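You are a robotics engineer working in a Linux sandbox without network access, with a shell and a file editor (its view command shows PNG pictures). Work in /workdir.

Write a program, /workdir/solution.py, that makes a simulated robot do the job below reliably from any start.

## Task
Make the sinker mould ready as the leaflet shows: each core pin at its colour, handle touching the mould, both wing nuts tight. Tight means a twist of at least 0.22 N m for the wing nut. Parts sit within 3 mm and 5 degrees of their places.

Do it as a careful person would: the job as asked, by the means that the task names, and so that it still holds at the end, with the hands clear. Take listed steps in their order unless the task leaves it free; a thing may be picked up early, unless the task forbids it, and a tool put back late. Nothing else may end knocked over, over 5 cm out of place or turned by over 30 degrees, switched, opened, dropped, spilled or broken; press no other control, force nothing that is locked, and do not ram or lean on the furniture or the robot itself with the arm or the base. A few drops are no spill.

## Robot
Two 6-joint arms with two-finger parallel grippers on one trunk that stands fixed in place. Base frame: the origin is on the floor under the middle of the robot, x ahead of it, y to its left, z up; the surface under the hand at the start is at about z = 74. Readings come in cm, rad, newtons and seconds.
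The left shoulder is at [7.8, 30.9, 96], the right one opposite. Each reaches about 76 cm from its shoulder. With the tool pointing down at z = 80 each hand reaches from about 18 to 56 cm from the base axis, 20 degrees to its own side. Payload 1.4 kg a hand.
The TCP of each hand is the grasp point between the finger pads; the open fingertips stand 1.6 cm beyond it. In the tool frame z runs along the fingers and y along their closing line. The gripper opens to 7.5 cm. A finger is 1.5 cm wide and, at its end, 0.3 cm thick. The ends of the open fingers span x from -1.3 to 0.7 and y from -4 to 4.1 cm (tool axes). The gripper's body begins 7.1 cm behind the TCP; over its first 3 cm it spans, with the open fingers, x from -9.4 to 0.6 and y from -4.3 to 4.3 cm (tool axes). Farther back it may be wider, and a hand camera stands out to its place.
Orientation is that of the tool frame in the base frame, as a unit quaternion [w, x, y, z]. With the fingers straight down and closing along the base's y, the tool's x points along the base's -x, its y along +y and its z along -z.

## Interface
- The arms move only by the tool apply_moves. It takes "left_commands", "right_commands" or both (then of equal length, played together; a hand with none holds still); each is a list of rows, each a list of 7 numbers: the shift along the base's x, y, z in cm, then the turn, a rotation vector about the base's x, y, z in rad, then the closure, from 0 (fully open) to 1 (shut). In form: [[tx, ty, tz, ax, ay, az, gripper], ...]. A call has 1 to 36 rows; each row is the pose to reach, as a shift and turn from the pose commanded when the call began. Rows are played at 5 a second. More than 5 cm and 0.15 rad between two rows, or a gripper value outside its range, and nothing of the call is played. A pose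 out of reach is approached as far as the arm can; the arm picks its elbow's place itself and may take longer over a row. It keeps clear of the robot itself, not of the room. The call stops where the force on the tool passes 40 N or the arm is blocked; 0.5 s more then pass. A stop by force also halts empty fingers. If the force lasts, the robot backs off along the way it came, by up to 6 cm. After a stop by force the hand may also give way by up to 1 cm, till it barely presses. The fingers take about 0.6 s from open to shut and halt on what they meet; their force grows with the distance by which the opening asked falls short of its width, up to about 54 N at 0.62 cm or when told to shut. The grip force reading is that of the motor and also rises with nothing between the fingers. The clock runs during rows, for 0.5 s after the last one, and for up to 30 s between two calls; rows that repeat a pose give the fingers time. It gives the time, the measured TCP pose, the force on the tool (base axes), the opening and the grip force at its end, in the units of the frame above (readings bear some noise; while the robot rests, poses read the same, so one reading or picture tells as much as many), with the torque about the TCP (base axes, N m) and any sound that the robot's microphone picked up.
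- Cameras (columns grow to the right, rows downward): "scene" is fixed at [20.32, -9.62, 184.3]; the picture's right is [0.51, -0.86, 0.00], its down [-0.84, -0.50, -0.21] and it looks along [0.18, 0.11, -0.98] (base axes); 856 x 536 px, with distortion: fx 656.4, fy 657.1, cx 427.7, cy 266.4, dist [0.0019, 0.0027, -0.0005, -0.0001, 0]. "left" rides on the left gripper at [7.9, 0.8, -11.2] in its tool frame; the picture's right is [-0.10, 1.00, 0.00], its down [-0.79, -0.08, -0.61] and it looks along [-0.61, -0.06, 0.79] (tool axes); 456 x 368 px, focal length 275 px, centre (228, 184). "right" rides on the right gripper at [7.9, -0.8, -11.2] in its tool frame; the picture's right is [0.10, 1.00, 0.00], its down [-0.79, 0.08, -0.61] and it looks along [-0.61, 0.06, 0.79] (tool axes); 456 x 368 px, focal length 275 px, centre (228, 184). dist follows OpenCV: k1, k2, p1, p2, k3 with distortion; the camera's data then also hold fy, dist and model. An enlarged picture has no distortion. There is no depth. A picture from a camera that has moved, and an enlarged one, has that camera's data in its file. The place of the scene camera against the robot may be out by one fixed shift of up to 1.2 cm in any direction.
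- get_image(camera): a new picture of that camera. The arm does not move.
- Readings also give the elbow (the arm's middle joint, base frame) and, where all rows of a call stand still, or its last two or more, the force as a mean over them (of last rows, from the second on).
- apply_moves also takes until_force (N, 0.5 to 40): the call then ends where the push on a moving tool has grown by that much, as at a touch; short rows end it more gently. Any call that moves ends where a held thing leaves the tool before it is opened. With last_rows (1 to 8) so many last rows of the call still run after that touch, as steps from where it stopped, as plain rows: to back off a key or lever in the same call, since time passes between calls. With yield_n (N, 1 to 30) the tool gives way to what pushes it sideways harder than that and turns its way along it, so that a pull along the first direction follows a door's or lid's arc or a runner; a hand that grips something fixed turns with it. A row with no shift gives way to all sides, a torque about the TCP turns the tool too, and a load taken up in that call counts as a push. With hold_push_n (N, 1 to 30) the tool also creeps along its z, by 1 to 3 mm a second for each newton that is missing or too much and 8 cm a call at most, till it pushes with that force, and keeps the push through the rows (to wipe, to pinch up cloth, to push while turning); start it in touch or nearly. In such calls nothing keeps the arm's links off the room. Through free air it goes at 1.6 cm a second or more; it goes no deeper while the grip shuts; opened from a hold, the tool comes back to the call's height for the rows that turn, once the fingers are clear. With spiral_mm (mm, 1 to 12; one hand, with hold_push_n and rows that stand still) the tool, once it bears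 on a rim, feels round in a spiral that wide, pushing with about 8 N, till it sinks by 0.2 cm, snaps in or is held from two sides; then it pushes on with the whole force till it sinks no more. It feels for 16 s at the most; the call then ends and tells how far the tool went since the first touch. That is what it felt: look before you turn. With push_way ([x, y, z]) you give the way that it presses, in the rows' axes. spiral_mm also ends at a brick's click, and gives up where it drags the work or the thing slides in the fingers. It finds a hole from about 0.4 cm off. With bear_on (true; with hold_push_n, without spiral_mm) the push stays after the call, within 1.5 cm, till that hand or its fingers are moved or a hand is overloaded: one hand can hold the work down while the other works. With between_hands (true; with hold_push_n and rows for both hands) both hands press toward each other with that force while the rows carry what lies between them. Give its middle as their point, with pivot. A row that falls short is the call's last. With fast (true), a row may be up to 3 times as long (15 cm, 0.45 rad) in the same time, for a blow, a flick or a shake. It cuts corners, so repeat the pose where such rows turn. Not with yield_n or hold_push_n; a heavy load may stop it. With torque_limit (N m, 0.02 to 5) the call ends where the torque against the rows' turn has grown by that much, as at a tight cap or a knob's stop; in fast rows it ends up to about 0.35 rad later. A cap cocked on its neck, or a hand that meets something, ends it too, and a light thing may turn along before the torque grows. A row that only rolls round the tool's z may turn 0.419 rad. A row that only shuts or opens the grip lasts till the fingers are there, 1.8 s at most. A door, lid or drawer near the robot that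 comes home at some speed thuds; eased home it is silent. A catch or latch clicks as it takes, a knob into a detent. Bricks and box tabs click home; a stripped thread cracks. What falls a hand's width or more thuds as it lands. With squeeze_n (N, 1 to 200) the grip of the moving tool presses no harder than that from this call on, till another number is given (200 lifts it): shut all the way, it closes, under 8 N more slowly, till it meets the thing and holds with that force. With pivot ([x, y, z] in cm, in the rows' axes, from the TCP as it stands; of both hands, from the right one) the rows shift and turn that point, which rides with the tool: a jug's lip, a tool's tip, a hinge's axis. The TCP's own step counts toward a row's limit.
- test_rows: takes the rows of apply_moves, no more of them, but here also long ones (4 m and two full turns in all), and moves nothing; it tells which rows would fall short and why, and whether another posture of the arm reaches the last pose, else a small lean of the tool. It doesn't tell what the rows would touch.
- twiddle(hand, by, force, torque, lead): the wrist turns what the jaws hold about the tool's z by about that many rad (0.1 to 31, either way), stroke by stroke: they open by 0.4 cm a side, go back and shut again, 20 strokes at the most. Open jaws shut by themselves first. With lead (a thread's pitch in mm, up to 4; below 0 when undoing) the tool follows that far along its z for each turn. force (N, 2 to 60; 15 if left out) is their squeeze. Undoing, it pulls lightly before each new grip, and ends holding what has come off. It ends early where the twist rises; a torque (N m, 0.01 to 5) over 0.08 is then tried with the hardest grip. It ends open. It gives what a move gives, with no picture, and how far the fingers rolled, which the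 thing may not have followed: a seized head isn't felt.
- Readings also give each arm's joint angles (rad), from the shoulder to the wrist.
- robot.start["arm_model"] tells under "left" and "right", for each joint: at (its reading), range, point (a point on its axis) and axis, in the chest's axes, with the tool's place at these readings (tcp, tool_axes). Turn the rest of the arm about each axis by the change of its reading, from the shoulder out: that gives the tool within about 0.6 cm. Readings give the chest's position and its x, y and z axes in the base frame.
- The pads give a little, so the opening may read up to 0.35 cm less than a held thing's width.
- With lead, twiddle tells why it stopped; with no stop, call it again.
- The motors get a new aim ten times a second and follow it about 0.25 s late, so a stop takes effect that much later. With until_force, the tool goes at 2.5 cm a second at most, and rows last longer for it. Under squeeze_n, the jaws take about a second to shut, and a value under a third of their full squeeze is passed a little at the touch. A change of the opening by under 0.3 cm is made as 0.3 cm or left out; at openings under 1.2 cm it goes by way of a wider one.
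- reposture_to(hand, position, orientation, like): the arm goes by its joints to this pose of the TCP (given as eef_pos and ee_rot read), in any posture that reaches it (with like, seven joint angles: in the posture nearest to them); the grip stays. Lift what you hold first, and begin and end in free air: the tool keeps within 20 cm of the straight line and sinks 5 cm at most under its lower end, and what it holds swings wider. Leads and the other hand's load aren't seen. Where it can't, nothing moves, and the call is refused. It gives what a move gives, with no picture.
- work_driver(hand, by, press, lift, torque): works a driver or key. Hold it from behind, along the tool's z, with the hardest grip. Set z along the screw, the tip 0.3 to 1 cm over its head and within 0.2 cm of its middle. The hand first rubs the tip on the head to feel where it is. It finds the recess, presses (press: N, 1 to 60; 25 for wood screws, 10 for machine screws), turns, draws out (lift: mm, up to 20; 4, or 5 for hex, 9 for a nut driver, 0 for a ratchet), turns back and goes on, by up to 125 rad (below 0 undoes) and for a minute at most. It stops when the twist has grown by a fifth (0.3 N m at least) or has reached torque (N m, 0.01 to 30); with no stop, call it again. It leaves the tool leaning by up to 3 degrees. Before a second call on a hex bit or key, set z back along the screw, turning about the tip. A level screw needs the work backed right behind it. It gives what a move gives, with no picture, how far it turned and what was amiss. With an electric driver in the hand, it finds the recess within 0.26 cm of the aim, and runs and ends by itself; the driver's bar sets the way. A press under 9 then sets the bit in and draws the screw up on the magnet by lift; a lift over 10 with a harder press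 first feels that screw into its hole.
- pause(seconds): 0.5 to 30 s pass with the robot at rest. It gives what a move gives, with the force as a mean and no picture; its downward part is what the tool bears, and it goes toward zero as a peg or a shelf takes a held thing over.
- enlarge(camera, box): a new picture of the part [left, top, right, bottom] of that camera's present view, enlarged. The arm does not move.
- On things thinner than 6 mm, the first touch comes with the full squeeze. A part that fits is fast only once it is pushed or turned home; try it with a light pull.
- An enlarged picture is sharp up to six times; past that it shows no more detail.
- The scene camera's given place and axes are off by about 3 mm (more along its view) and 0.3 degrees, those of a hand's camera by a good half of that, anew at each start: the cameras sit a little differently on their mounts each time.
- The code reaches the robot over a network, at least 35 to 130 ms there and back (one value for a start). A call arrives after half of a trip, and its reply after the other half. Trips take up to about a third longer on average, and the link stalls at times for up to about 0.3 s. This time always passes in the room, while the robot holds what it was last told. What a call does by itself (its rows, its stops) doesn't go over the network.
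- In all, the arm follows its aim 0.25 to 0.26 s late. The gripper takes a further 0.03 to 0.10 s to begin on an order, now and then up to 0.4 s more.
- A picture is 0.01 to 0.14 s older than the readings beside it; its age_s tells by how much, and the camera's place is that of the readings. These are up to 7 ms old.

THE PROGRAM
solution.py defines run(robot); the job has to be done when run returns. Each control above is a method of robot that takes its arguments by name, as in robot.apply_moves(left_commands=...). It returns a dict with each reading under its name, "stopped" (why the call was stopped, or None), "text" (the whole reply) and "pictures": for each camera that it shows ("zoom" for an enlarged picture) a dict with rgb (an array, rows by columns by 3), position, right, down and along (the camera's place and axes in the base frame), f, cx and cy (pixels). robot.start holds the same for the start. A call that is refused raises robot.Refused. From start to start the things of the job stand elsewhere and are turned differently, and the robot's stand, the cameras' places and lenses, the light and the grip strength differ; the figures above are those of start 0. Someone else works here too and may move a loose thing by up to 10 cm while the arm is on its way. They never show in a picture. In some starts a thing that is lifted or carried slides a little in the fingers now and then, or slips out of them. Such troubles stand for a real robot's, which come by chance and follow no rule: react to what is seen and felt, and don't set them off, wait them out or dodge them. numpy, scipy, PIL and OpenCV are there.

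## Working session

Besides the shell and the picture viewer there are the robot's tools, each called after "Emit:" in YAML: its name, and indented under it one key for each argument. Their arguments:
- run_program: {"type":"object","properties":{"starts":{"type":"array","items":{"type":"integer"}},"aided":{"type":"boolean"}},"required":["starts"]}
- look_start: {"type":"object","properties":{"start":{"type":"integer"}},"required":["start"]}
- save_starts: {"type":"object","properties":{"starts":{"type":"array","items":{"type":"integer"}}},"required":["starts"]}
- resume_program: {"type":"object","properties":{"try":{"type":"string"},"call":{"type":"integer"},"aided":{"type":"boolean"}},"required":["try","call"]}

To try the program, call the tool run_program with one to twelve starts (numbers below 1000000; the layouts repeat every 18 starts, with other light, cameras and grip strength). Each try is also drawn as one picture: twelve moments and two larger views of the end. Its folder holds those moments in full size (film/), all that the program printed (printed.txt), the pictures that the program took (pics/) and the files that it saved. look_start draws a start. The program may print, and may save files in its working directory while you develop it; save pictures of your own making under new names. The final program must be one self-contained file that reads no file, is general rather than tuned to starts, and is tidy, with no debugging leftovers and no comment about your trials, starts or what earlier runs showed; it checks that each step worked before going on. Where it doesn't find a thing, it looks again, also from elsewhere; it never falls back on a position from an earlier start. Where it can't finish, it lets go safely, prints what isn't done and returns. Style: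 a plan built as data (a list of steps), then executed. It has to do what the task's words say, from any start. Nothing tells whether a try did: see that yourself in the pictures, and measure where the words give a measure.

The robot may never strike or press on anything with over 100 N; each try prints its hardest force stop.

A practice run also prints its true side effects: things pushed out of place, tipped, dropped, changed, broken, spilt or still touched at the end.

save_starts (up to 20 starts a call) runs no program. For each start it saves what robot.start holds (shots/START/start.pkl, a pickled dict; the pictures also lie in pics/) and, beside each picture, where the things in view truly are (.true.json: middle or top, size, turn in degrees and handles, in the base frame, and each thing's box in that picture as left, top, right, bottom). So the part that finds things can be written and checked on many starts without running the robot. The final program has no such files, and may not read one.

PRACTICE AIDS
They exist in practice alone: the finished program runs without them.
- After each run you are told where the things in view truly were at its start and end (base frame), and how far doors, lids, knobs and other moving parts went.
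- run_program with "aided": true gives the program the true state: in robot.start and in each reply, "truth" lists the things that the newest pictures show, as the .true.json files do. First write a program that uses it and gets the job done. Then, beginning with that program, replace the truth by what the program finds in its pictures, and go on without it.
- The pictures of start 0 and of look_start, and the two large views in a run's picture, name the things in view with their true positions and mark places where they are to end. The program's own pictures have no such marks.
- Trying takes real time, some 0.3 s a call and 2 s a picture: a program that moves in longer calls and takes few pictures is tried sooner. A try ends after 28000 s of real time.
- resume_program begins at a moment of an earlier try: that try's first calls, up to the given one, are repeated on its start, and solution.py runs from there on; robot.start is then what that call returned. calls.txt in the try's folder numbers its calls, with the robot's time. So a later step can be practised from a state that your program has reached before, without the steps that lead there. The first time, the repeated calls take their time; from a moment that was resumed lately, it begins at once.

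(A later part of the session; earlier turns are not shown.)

```bash
cd /workdir/dev; cat p00_head.py p95_job.py
```

```text
"""Makes the sinker mould ready as its leaflet shows: dowels, core pins, top, washers, wing nuts.

The hand cameras fit models of the things to their edges. The same fits correct the arms' joint readings, and
friction in the joints is met with short pulses. Lengths are in cm, angles in rad unless marked."""

import contextlib
import copy
import functools
import itertools
import math
from collections import Counter, namedtuple

import cv2
import numpy as np
from scipy.spatial import ConvexHull
from scipy.spatial.transform import Rotation

# ---------------------------------------------------------------- the job

# A step: the part that it is about, that part's seat in the mould's frame, the method that gets it there,
# and the titles of the earlier steps whose parts it covers.
Step = namedtuple('Step', 'title part seat method covers', defaults=[()])

# How a part goes in: the heights over its seat at which it enters, is surely in, and may be let go;
# then the height from which it is lowered, and the tolerances there across (cm) and in its turn (degrees).
Entry = namedtuple('Entry', 'meets caught releases approach')
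ENTRIES = {'dowel': Entry(1.6, 0.95, [0.8], (0.35, 0.05, 1.5)),
           'top': Entry(STUD_TOP, STUD_TOP - 0.8, [0.2, 0.7, 1.2, 1.8, 2.4], (0.5, 0.06, (1, 1, 0.3))),
           'washer': Entry(1.9, 1.25, [1.0], (0.35, 0.06, 2)),
           'nut': Entry(0.8, 0.2, [0.0], (0.35, 0.06, 2))}
GONE = np.full(6, 99.0)


class Job(Fitter):
    """Carries out steps, and keeps track of which of them hold."""

    def __init__(self, robot):
        super().__init__(robot)
        self.plan, self.done = [], {}

    # The methods of the steps.

    def bring(self, step, rises):
        """Takes up the step's part. Gives the arm, the seat as the part is turned, and the height and opening at which to let go."""
        alike = SPINS if step.part == 'nut' else KINDS[step.part].alike
        move = self.fetch(step.part, [(self.mould.T @ shifted(step.seat, rise * EZ) @ turn, rise - rises[0]) for rise in rises for turn in alike])
        goal = inv(self.mould.T) @ move.goal
        return move.arm, frame(step.seat[:3, 3], goal), goal[2, 3] - step.seat[2, 3], move.release

    def hover(self, arm, goal):
        self.travel(arm, self.mould.T @ goal @ inv(self.held))

    def put_on(self, step):
        """Lets a part down into its hole or over its studs."""
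        entry = ENTRIES[step.part]
        arm, seat, rise, opening = self.bring(step, entry.releases)
        self.hover(arm, shifted(seat, (entry.meets + 2.5) * EZ))
        point = seat[:3, 3] * (1, 1, 0) + EZ * (0 if step.part == 'dowel' else STUD_TOP)
        self.engage(arm, shifted(seat, entry.meets * EZ), point, entry.meets - entry.caught, entry.approach)
        if step.part == 'top':
            self.sink(arm, shifted(seat, rise * EZ))
        if step.part == 'nut':
            seat = flat(*seat[:3, 3], yaw_of(self.placed(arm)))
        self.leave(arm, step, seat, opening)
        if step.part == 'top':
            self.press(vec(0, -1.6, TOP_THICK), 10)

    def lay_in(self, step):
        """Lays a pin in its groove and slides it in."""
        arm, seat, _, opening = self.bring(step, [0.0])
        self.hover(arm, shifted(seat, 2.5 * EZ))
        for _ in range(4):
            self.align(arm, shifted(seat, -0.4 * EY), seat[:3, 3] * (1, 0, 0), 0.45, 0.05, (2, 2, 0.6))
            arm.feel(2)
            arm.feel(1.5, 1.5)
            self.watch(arm, seat[:3, 3])
            miss = gap(self.placed(arm), seat)
            if abs(miss[0]) < 0.15 and miss[2] < 0.25:
                self.slide_in(arm, seat)
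                return self.leave(arm, step, seat, opening)
        raise Trouble('the %s would not lie in its groove' % step.part)

    def slide_in(self, arm, seat):
        """Pushes the pin in the hand along its groove till its handle touches the mould."""
        for force in (3, 4, 6):
            arm.push(self.mould.T[:3, :3] @ vec(0, force, -1))
            self.watch(arm, seat[:3, 3])
            if self.placed(arm)[1, 3] > seat[1, 3] - 0.1:
                return

    def tighten(self, step):
        nut = self.done[step.covers[-1]]
        self.screw_down(nut, self.mould.T @ step.seat)
        self.done[step.title] = nut

    def leave(self, arm, step, seat, opening):
        """Lets go of the step's part on its seat."""
        part = self.holding
        self.let_go(arm, opening)
        part.put(self.mould, self.mould.T @ seat, spread_of(0.03, 0.5))
        part.home, self.done[step.title] = True, part

    # Checks and repairs.

    def miss(self, arm, part):
        """How far a part is off its seat, as a nudge in the mould's axes, seen from where the arm last looked.

        It is GONE if the part does not show where it should, and None if too little of that place shows."""
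        view, others = self.close_up(arm, part)
        if part.name == 'dowel' and any(other.name == 'top' for other in self.done.values()):
            end = apply(part.T, [0.25 * spin[:3, 0] + 1.4 * EZ * np.sign(part.T[2, 2]) for spin in SPINS])
            if not view.inside(view.project(end)).all() or arm.gripper()[0].blocks(arm.tool(), view.camera[:3, 3], end, 0.2).any():
                return None
            return np.zeros(6) if paint_at(view, end) == 'yellow' else GONE
        if len(edges(view, part.shape, part.T, others)) < (350 if part.name == 'top' else 45):
            return None
        if part.name == 'nut':
            return np.zeros(6) if self.read_nut(arm, part) and part.local[2, 3] < STUD_TOP - 0.5 else GONE
        leeway = spread_of((0.04, 0.4, 0.08) if part.kind.name == 'pin' else (0.04, 0.04, 0.4), 4, self.mould.T)
        seen = sight(view, others, part.shape, part.T, leeway + self.mould.doubt(arm, part.middle()), 0.6)
        return turned_by(self.mould.T).T @ gap(seen.T, part.T) if seen.quality > (0.45 if part.name == 'washer' else 0.6) else GONE

    def inspect(self, part):
        """The part's miss, looked at again from other sides while it seems to be off its seat."""
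        misses = []
        for bearing in (None, 0, 30, -30):
            if bearing is not None:
                self.go_and_see(part.middle(), 30 if part.name == 'top' else 20, bearing)
            miss = self.miss(self.active, part) if self.active else None
            if miss is not None:
                if seated(part, miss):
                    return miss
                misses.append(miss)
        return min(misses, key=norm, default=np.zeros(6))

    def mend(self, part, miss):
        """Pushes a pin or the top home if it is just short of its seat. Tells whether it was."""
        if part.name == 'top' and norm(miss[:2]) < 0.4 and miss[2] < 2:
            self.look(self.press(vec(np.clip(-300 * miss[4], -6, 6), np.clip(30 * miss[3], -1.7, 1.7), TOP_THICK), 12))
            return True
        if part.kind.name != 'pin' or max(abs(miss[0]), abs(miss[2])) > 0.2 or abs(miss[1]) > 1.5:
            return False
        seat, pose = part.local, shifted(part.T, self.mould.T[:3, 1] * miss[1])
        move = best_move(list(self.arms.values()), part.kind, pose, lambda held: [(pose, 0)], self.obstacles(part))
        if move:
            part.put(self.mould, pose, spread_of((0.04, 0.15, 0.04), 1, self.mould.T))
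            try:
                self.grasp(part, move)
                self.slide_in(move.arm, seat)
                self.let_go(move.arm, move.release)
            except Trouble:
                self.recover()
            part.put(self.mould, self.mould.T @ seat, spread_of(0.03, 0.5))
            self.look(move.arm)
        return move is not None

    def review(self, titles):
        """Makes sure that the parts of these steps are on their seats."""
        if self.active and titles:
            self.look(self.active)
        for title in titles:
            part = self.done[title]
            miss = self.inspect(part)
            for _ in range(3):
                if not seated(part, miss) and self.mend(part, miss):
                    miss = self.inspect(part)
            if not seated(part, miss / 2):
                self.undo(part)
                self.refind(part)
                raise Trouble('not as it should be: ' + title)

    def undo(self, part):
        """Counts the steps about this part as not done."""
        self.done = {title: other for title, other in self.done.items() if other is not part}
        part.home, self.mould.closed = False, self.mould.closed and part.name != 'top'

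    def move_aside(self, part):
        """Moves a part from the mould to a free piece of the table. Tells whether an arm could."""
        kind, arms = part.kind, list(self.arms.values())
        for rest, spot in itertools.product(kind.rests, self.free_spots(part)):
            move = best_move(arms, kind, part.T, functools.partial(set_downs, kind, rest, spot, part.T), self.obstacles(part))
            if move:
                self.undo(part)
                self.pick(part, move)
                self.set_down(move.arm, move.goal, move.release, at_rest(kind, rest, move.goal, spot))
                return True
        return False

    def uncover(self, step):
        """Takes off what has been put over a step's seat."""
        for later in reversed(self.plan):
            if later.title in self.done and step.title in later.covers:
                part = self.done[later.title]
                if part.name == 'nut' and part.local[2, 3] < 2.3:
                    raise Trouble('the nut over it is screwed on')
                self.uncover(later)
                if not self.move_aside(part):
                    raise Trouble('the %s over it cannot be taken off' % part.name)

    def clear_mould(self, step):
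        """Takes off what has fallen on the mould, unless it is the very part that the step needs."""
        over = apply(self.mould.T, [(x, y, z) for x in range(-12, 13) for y in range(-4, 3) for z in (0.5, 1.9)])
        for part in [part for part in self.parts if not part.home]:
            if self.loose(step.part) != [part] and part.shape.distances(part.T, over).min() < 0.4:
                self.move_aside(part)

    # The run.

    def carry_out(self, plan):
        """Does the first step that does not hold, till all do or one keeps failing."""
        self.plan, troubles = plan, Counter()
        while True:
            step = next((step for step in plan if step.title not in self.done), None)
            try:
                if step is None:
                    return self.review([step.title for step in plan if step.part != 'dowel'])
                if troubles[step.title] in (2, 4):
                    self.check_fixtures()
                self.clear_mould(step)
                self.uncover(step)
                self.review(step.covers)
                step.method(self, step)
                self.review([step.title, *step.covers])
                self.mould.closed |= step.part == 'top'
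            except Trouble as trouble:
                title = step.title if step else 'last look'
                print('%s: %s' % (title, trouble))
                troubles[title] += 1
                self.recover()
                if troubles[title] > 6:
                    return


def seated(part, miss):
    if part.kind.name == 'pin':
        return miss[1] > -0.14 and norm(miss[:3]) < 0.22 and norm(miss[[3, 5]]) < rad(2.5)
    shift, tilt = {'top': (0.14, 2), 'washer': (0.4, 12)}.get(part.name, (0.2, 4))
    return norm(miss[:3]) < shift and norm(miss[3:5]) < rad(tilt)


def make_plan(colours):
    """The leaflet's steps, for the colours of the labels from left to right."""
    dowels = [Step(side + ' dowel in its hole', 'dowel', frame(HOLES[side] - 0.2 * EZ), Job.put_on) for side in SIDE]
    pins = [Step('%s pin in groove %d' % (colour, i + 1), colour + ' pin', frame((GROOVES[i], -2.8, 0), turn_between(EZ, EY)), Job.lay_in)
            for i, colour in enumerate(colours)]
    top = [Step('top on the mould', 'top', frame(), Job.put_on, [step.title for step in dowels + pins])]
    washers = [Step(side + ' washer on its stud', 'washer', frame(STUDS[side] + 1.6 * EZ), Job.put_on, [top[0].title])
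               for side in SIDE]
    nuts = [Step(side + ' nut on its stud', 'nut', frame(STUDS[side] + 2.5 * EZ), Job.put_on, [washer.title])
            for side, washer in zip(SIDE, washers)]
    tight = [Step(side + ' nut tight', 'nut', frame(STUDS[side] + 1.8 * EZ), Job.tighten, [*nut.covers, nut.title])
             for side, nut in zip(SIDE, nuts)]
    return dowels + pins + top + washers + nuts + tight


def run(robot):
    job, plan = Job(robot), None
    for _ in range(2):
        try:
            plan = plan or make_plan(job.take_stock())
        except Trouble as trouble:
            print('looking over the bench: %s' % trouble)
            job.recover()
    if plan:
        job.carry_out(plan)
    for arm in job.arms.values():
        with contextlib.suppress(Trouble):
            job.park(arm)
    undone = [step.title for step in plan if step.title not in job.done] if plan else ['the whole job']
    print('Not done: ' + '; '.join(undone) if undone else 'The mould is ready.')
```

Emit:
run_program:
  starts: [8,15,1,12,16,17]
  aided: true

```text
start 8: the program ran to its end; ended at 2390 s after 1773 calls; force stops 1, the hardest at 55 N; side effects: none; picture: runs/029_start8/film.png
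truly, at the start (base frame, cm): sinker mould middle [54.5, 4.5, 77.1], turned -93.0 degrees; blue core pin middle [53.5, 39.1, 76.8], turned -88.0 degrees; red core pin middle [53.4, 42.7, 76.8], turned -88.0 degrees; yellow core pin middle [53.3, 46.3, 76.8], turned -88.0 degrees; red core pin middle [53.8, 28.3, 76.8], turned -88.0 degrees; blue core pin middle [53.6, 35.5, 76.8], turned -88.0 degrees; yellow core pin middle [53.7, 31.9, 76.8], turned -88.0 degrees; brass dowel middle [61.9, 41.6, 76.6], turned 92.0 degrees; brass dowel middle [64.6, 9.2, 75.4], turned -52.0 degrees; mould top middle [56.1, -27.7, 76.9], turned -65.0 degrees; thick washer middle [43.7, -22.5, 76.1], turned 115.0 degrees; thick washer middle [45.9, -27.0, 76.1], turned 115.0 degrees; wing nut middle [47.5, -32.9, 76.2], turned -54.0 degrees; wing nut middle [52.3, -47.3, 74.8], turned -170.0 degrees; clamp board middle [52.1, -29.6, 75.2], turned -65.0 degrees; pin board middle [54.9, 37.4, 75.5], turned -88.0 degrees
truly, at the end (base frame, cm): sinker mould middle [44.0, 20.6, 77.1], turned -168.0 degrees; blue core pin middle [39.7, 19.1, 77.0], turned -168.0 degrees; red core pin middle [42.7, 19.6, 77.0], turned -169.0 degrees; yellow core pin middle [36.8, 18.3, 77.0], turned -169.0 degrees; red core pin middle [48.6, 20.8, 77.0], turned -168.0 degrees; blue core pin middle [51.5, 21.3, 77.0], turned -168.0 degrees; yellow core pin middle [45.6, 20.1, 77.0], turned -168.0 degrees; brass dowel middle [54.3, 19.0, 76.8], turned 1.0 degrees; mould top middle [44.4, 18.5, 77.7], turned -168.0 degrees; thick washer middle [55.5, 21.4, 78.6], turned 72.0 degrees; wing nut middle [55.5, 21.5, 80.5], turned -90.0 degrees; wing nut middle [33.1, 16.8, 80.5], turned 150.0 degrees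; pin board middle [55.7, 41.0, 75.5], turned -86.0 degrees; clamp board middle [52.1, -29.6, 75.2], turned -65.0 degrees
calls 1773 real 1335 s cpu 300
[1773 1335s] Not done: top on the mould; left washer on its stud; right washer on its stud; left nut on its stud; right nut on its stud; left nut tigh

start 15: the program ran to its end; ended at 11621 s after 7516 calls; force stops 12, the hardest at 40 N; side effects: none; picture: runs/029_start15/film.png
truly, at the start (base frame, cm): sinker mould middle [55.1, 1.3, 77.1], turned -92.0 degrees; blue core pin middle [54.6, 34.9, 76.8], turned -113.0 degrees; red core pin middle [56.0, 38.2, 76.8], turned -113.0 degrees; yellow core pin middle [57.4, 41.5, 76.8], turned -113.0 degrees; red core pin middle [50.3, 24.9, 76.8], turned -113.0 degrees; blue core pin middle [53.2, 31.6, 76.8], turned -113.0 degrees; yellow core pin middle [51.8, 28.3, 76.8], turned -113.0 degrees; brass dowel middle [63.3, 33.6, 76.6], turned 67.0 degrees; brass dowel middle [41.1, 14.3, 75.4], turned -88.0 degrees; mould top middle [63.5, -28.5, 76.9], turned -89.0 degrees; thick washer middle [54.3, -18.7, 76.1], turned 91.0 degrees; thick washer middle [54.4, -23.7, 76.1], turned 91.0 degrees; wing nut middle [47.9, -26.3, 74.9], turned 81.0 degrees; wing nut middle [51.7, -47.7, 75.0], turned 60.0 degrees; clamp board middle [59.0, -28.6, 75.2], turned -89.0 degrees; pin board middle [55.1, 32.7, 75.5], turned -113.0 degrees
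truly, at the end (base frame, cm): sinker mould middle [54.8, 1.3, 77.1], turned -92.0 degrees; blue core pin middle [55.5, -3.2, 77.0], turned -92.0 degrees; red core pin middle [55.6, -0.2, 77.0], turned -92.0 degrees; yellow core pin middle [55.3, -6.2, 77.0], turned -92.0 degrees; red core pin middle [55.8, 5.8, 77.0], turned -91.0 degrees; blue core pin middle [55.9, 8.8, 77.0], turned -92.0 degrees; yellow core pin middle [55.7, 2.8, 77.0], turned -92.0 degrees; brass dowel middle [58.1, -8.6, 76.8], turned 10.0 degrees; brass dowel middle [58.8, 11.0, 76.8], turned -81.0 degrees; mould top middle [56.8, 1.3, 77.7], turned -92.0 degrees; thick washer middle [56.6, 12.7, 78.6], turned 117.0 degrees; thick washer middle [55.8, -10.2, 78.6], turned 6.0 degrees; wing nut middle [55.9, -10.1, 79.8], turned -167.0 degrees; wing nut middle [56.6, 12.7, 79.8], turned 78.0 degrees; pin board middle [55.0, 32.7, 75.5], turned -113.0 degrees; clamp board middle [59.0, -28.6, 75.2], turned -89.0 degrees
calls 7516 real 5532 s cpu 439
[7516 5531s] The mould is ready.

start 1: the program ran to its end; ended at 1212 s after 944 calls; force stops 0; side effects: none; picture: runs/029_start1/film.png
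truly, at the start (base frame, cm): sinker mould middle [48.6, 6.0, 77.1], turned -89.0 degrees; blue core pin middle [50.8, 36.5, 76.8], turned -84.0 degrees; red core pin middle [50.4, 40.1, 76.8], turned -84.0 degrees; yellow core pin middle [50.1, 43.7, 76.8], turned -84.0 degrees; red core pin middle [51.9, 25.8, 76.8], turned -84.0 degrees; blue core pin middle [51.2, 32.9, 76.8], turned -84.0 degrees; yellow core pin middle [51.5, 29.4, 76.8], turned -84.0 degrees; brass dowel middle [59.0, 39.6, 76.6], turned 96.0 degrees; brass dowel middle [45.7, 52.2, 75.4], turned 143.0 degrees; mould top middle [58.4, -25.6, 76.9], turned -95.0 degrees; thick washer middle [50.3, -14.9, 76.1], turned 85.0 degrees; thick washer middle [49.8, -19.8, 76.1], turned 85.0 degrees; wing nut middle [36.2, -24.3, 75.0], turned -13.0 degrees; wing nut middle [46.3, -40.6, 74.8], turned -8.0 degrees; pin board middle [52.3, 34.9, 75.5], turned -84.0 degrees; clamp board middle [53.9, -25.2, 75.2], turned -95.0 degrees
truly, at the end (base frame, cm): sinker mould middle [48.6, 6.0, 77.1], turned -89.0 degrees; blue core pin middle [49.2, 13.5, 77.0], turned -89.0 degrees; red core pin middle [49.4, 4.5, 77.0], turned -88.0 degrees; yellow core pin middle [49.5, -1.5, 77.0], turned -89.0 degrees; red core pin middle [49.3, 10.5, 77.0], turned -89.0 degrees; blue core pin middle [49.5, 1.5, 77.0], turned -89.0 degrees; yellow core pin middle [49.4, 7.5, 77.0], turned -89.0 degrees; brass dowel middle [52.4, -3.7, 76.8], turned 53.0 degrees; brass dowel middle [52.0, 15.9, 76.8], turned -169.0 degrees; mould top middle [50.6, 6.1, 77.7], turned -89.0 degrees; thick washer middle [49.8, 17.5, 78.6], turned 120.0 degrees; thick washer middle [50.4, -5.4, 78.6], turned 114.0 degrees; wing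 nut middle [49.8, 17.5, 80.5], turned 17.0 degrees; wing nut middle [32.6, 17.9, 74.9], turned 150.0 degrees; pin board middle [52.3, 34.9, 75.5], turned -84.0 degrees; clamp board middle [53.9, -25.2, 75.2], turned -95.0 degrees
calls 944 real 809 s cpu 181
[944 809s] Not done: right nut on its stud; left nut tight; right nut tight

start 12: the program ran to its end; ended at 7615 s after 4922 calls; force stops 1, the hardest at 40 N; side effects: none; picture: runs/029_start12/film.png
truly, at the start (base frame, cm): sinker mould middle [55.6, -0.5, 77.1], turned -90.0 degrees; blue core pin middle [55.9, 33.2, 76.8], turned -86.0 degrees; red core pin middle [55.7, 36.8, 76.8], turned -86.0 degrees; yellow core pin middle [55.4, 40.4, 76.8], turned -86.0 degrees; red core pin middle [56.7, 22.4, 76.8], turned -86.0 degrees; blue core pin middle [56.2, 29.6, 76.8], turned -86.0 degrees; yellow core pin middle [56.4, 26.0, 76.8], turned -86.0 degrees; brass dowel middle [64.3, 36.0, 76.6], turned 94.0 degrees; brass dowel middle [65.5, -5.5, 75.4], turned 73.0 degrees; mould top middle [60.1, -34.2, 76.9], turned -86.0 degrees; thick washer middle [50.4, -24.8, 76.1], turned 94.0 degrees; thick washer middle [50.8, -29.8, 76.1], turned 94.0 degrees; wing nut middle [45.9, -36.3, 75.3], turned 19.0 degrees; wing nut middle [51.9, -39.6, 76.2], turned 70.0 degrees; clamp board middle [55.6, -34.5, 75.2], turned -86.0 degrees; pin board middle [57.4, 31.5, 75.5], turned -86.0 degrees
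truly, at the end (base frame, cm): sinker mould middle [55.5, -0.4, 77.1], turned -90.0 degrees; blue core pin middle [56.4, 7.1, 77.0], turned -90.0 degrees; red core pin middle [56.3, -1.9, 77.0], turned -90.0 degrees; yellow core pin middle [56.3, -7.8, 77.0], turned -91.0 degrees; red core pin middle [56.4, 4.1, 77.0], turned -91.0 degrees; blue core pin middle [56.3, -4.9, 77.0], turned -90.0 degrees; yellow core pin middle [56.4, 1.1, 77.0], turned -90.0 degrees; brass dowel middle [59.1, -10.2, 76.8], turned 12.0 degrees; mould top middle [57.6, -0.4, 77.7], turned -90.0 degrees; thick washer middle [57.1, 11.0, 78.6], turned 133.0 degrees; thick washer middle [56.9, -11.9, 78.6], turned 105.0 degrees; wing nut middle [56.9, -11.8, 79.8], turned 105.0 degrees; wing nut middle [57.1, 11.0, 79.8], turned 74.0 degrees; clamp board middle [55.6, -34.4, 75.2], turned -86.0 degrees; pin board middle [57.4, 31.5, 75.5], turned -86.0 degrees
calls 4922 real 3697 s cpu 260
[4922 3697s] The mould is ready.

start 16: the program ran to its end; ended at 1159 s after 1030 calls; force stops 0; side effects: none; picture: runs/029_start16/film.png
truly, at the start (base frame, cm): sinker mould middle [44.6, 1.4, 77.1], turned -93.0 degrees; blue core pin middle [46.7, 33.2, 76.8], turned -97.0 degrees; red core pin middle [47.1, 36.8, 76.8], turned -97.0 degrees; yellow core pin middle [47.5, 40.4, 76.8], turned -97.0 degrees; red core pin middle [45.4, 22.5, 76.8], turned -97.0 degrees; blue core pin middle [46.2, 29.6, 76.8], turned -97.0 degrees; yellow core pin middle [45.8, 26.1, 76.8], turned -97.0 degrees; brass dowel middle [55.4, 34.4, 76.6], turned 83.0 degrees; brass dowel middle [57.0, -2.6, 75.4], turned 12.0 degrees; mould top middle [55.1, -34.9, 76.9], turned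 -109.0 degrees; thick washer middle [49.9, -22.5, 76.1], turned 71.0 degrees; thick washer middle [48.2, -27.2, 76.1], turned 71.0 degrees; wing nut middle [40.6, -29.1, 74.8], turned -104.0 degrees; wing nut middle [38.5, -37.2, 74.8], turned 87.0 degrees; pin board middle [47.7, 31.3, 75.5], turned -97.0 degrees; clamp board middle [50.9, -33.4, 75.2], turned -109.0 degrees
truly, at the end (base frame, cm): sinker mould middle [44.6, 1.4, 77.1], turned -93.0 degrees; blue core pin middle [45.3, -3.2, 77.0], turned -93.0 degrees; red core pin middle [45.4, -0.2, 77.0], turned -93.0 degrees; yellow core pin middle [45.1, -6.2, 77.0], turned -93.0 degrees; blue core pin middle [45.9, 8.8, 77.0], turned -93.0 degrees; mould top middle [46.7, 1.2, 77.7], turned -93.0 degrees; thick washer middle [46.7, 12.6, 78.6], turned 101.0 degrees; thick washer middle [45.6, -10.1, 78.6], turned 72.0 degrees; wing nut middle [30.4, -0.9, 74.9], turned -31.0 degrees; wing nut middle [46.7, 12.7, 80.5], turned -116.0 degrees; clamp board middle [50.9, -33.4, 75.2], turned -109.0 degrees
calls 1012 real 677 s cpu 88
[1012 677s] Not done: right nut on its stud; left nut tight; right nut tight

start 17: the program ran to its end; ended at 1302 s after 1005 calls; force stops 0; side effects: none; picture: runs/029_start17/film.png
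truly, at the start (base frame, cm): sinker mould middle [45.5, 6.1, 77.1], turned -92.0 degrees; blue core pin middle [49.9, 39.7, 76.8], turned -83.0 degrees; red core pin middle [49.5, 43.3, 76.8], turned -83.0 degrees; yellow core pin middle [49.0, 46.9, 76.8], turned -83.0 degrees; red core pin middle [51.3, 29.0, 76.8], turned -83.0 degrees; blue core pin middle [50.4, 36.2, 76.8], turned -83.0 degrees; yellow core pin middle [50.8, 32.6, 76.8], turned -83.0 degrees; brass dowel middle [58.1, 43.0, 76.6], turned 97.0 degrees; brass dowel middle [67.7, 31.2, 75.4], turned -142.0 degrees; mould top middle [53.6, -27.3, 76.9], turned -94.0 degrees; thick washer middle [45.4, -16.6, 76.1], turned 86.0 degrees; thick washer middle [45.0, -21.6, 76.1], turned 86.0 degrees; wing nut middle [39.1, -26.8, 75.0], turned 50.0 degrees; wing nut middle [38.1, -39.8, 74.9], turned -66.0 degrees; pin board middle [51.4, 38.1, 75.5], turned -83.0 degrees; clamp board middle [49.1, -26.9, 75.2], turned -94.0 degrees
truly, at the end (base frame, cm): sinker mould middle [45.5, 6.1, 77.1], turned -92.0 degrees; blue core pin middle [46.5, 13.6, 77.0], turned -91.0 degrees; red core pin middle [46.3, 4.6, 77.0], turned -92.0 degrees; yellow core pin middle [46.4, 7.6, 77.0], turned -91.0 degrees; red core pin middle [46.4, 10.5, 77.0], turned -92.0 degrees; blue core pin middle [46.2, 1.6, 77.0], turned -91.0 degrees; yellow core pin middle [46.1, -1.4, 77.0], turned -91.0 degrees; brass dowel middle [49.4, 15.8, 76.8], turned 91.0 degrees; brass dowel middle [48.9, -3.8, 76.8], turned -169.0 degrees; mould top middle [47.6, 6.0, 77.7], turned -92.0 degrees; thick washer middle [47.3, 17.4, 78.6], turned 117.0 degrees; thick washer middle [46.7, -5.4, 78.6], turned 133.0 degrees; wing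 nut middle [39.1, -26.8, 75.0], turned 50.0 degrees; wing nut middle [48.5, 21.3, 74.8], turned -36.0 degrees; pin board middle [51.4, 38.1, 75.5], turned -83.0 degrees; clamp board middle [49.1, -26.9, 75.2], turned -95.0 degrees
calls 1005 real 924 s cpu 273
[1005 924s] Not done: left nut on its stud; right nut on its stud; left nut tight; right nut tight
```

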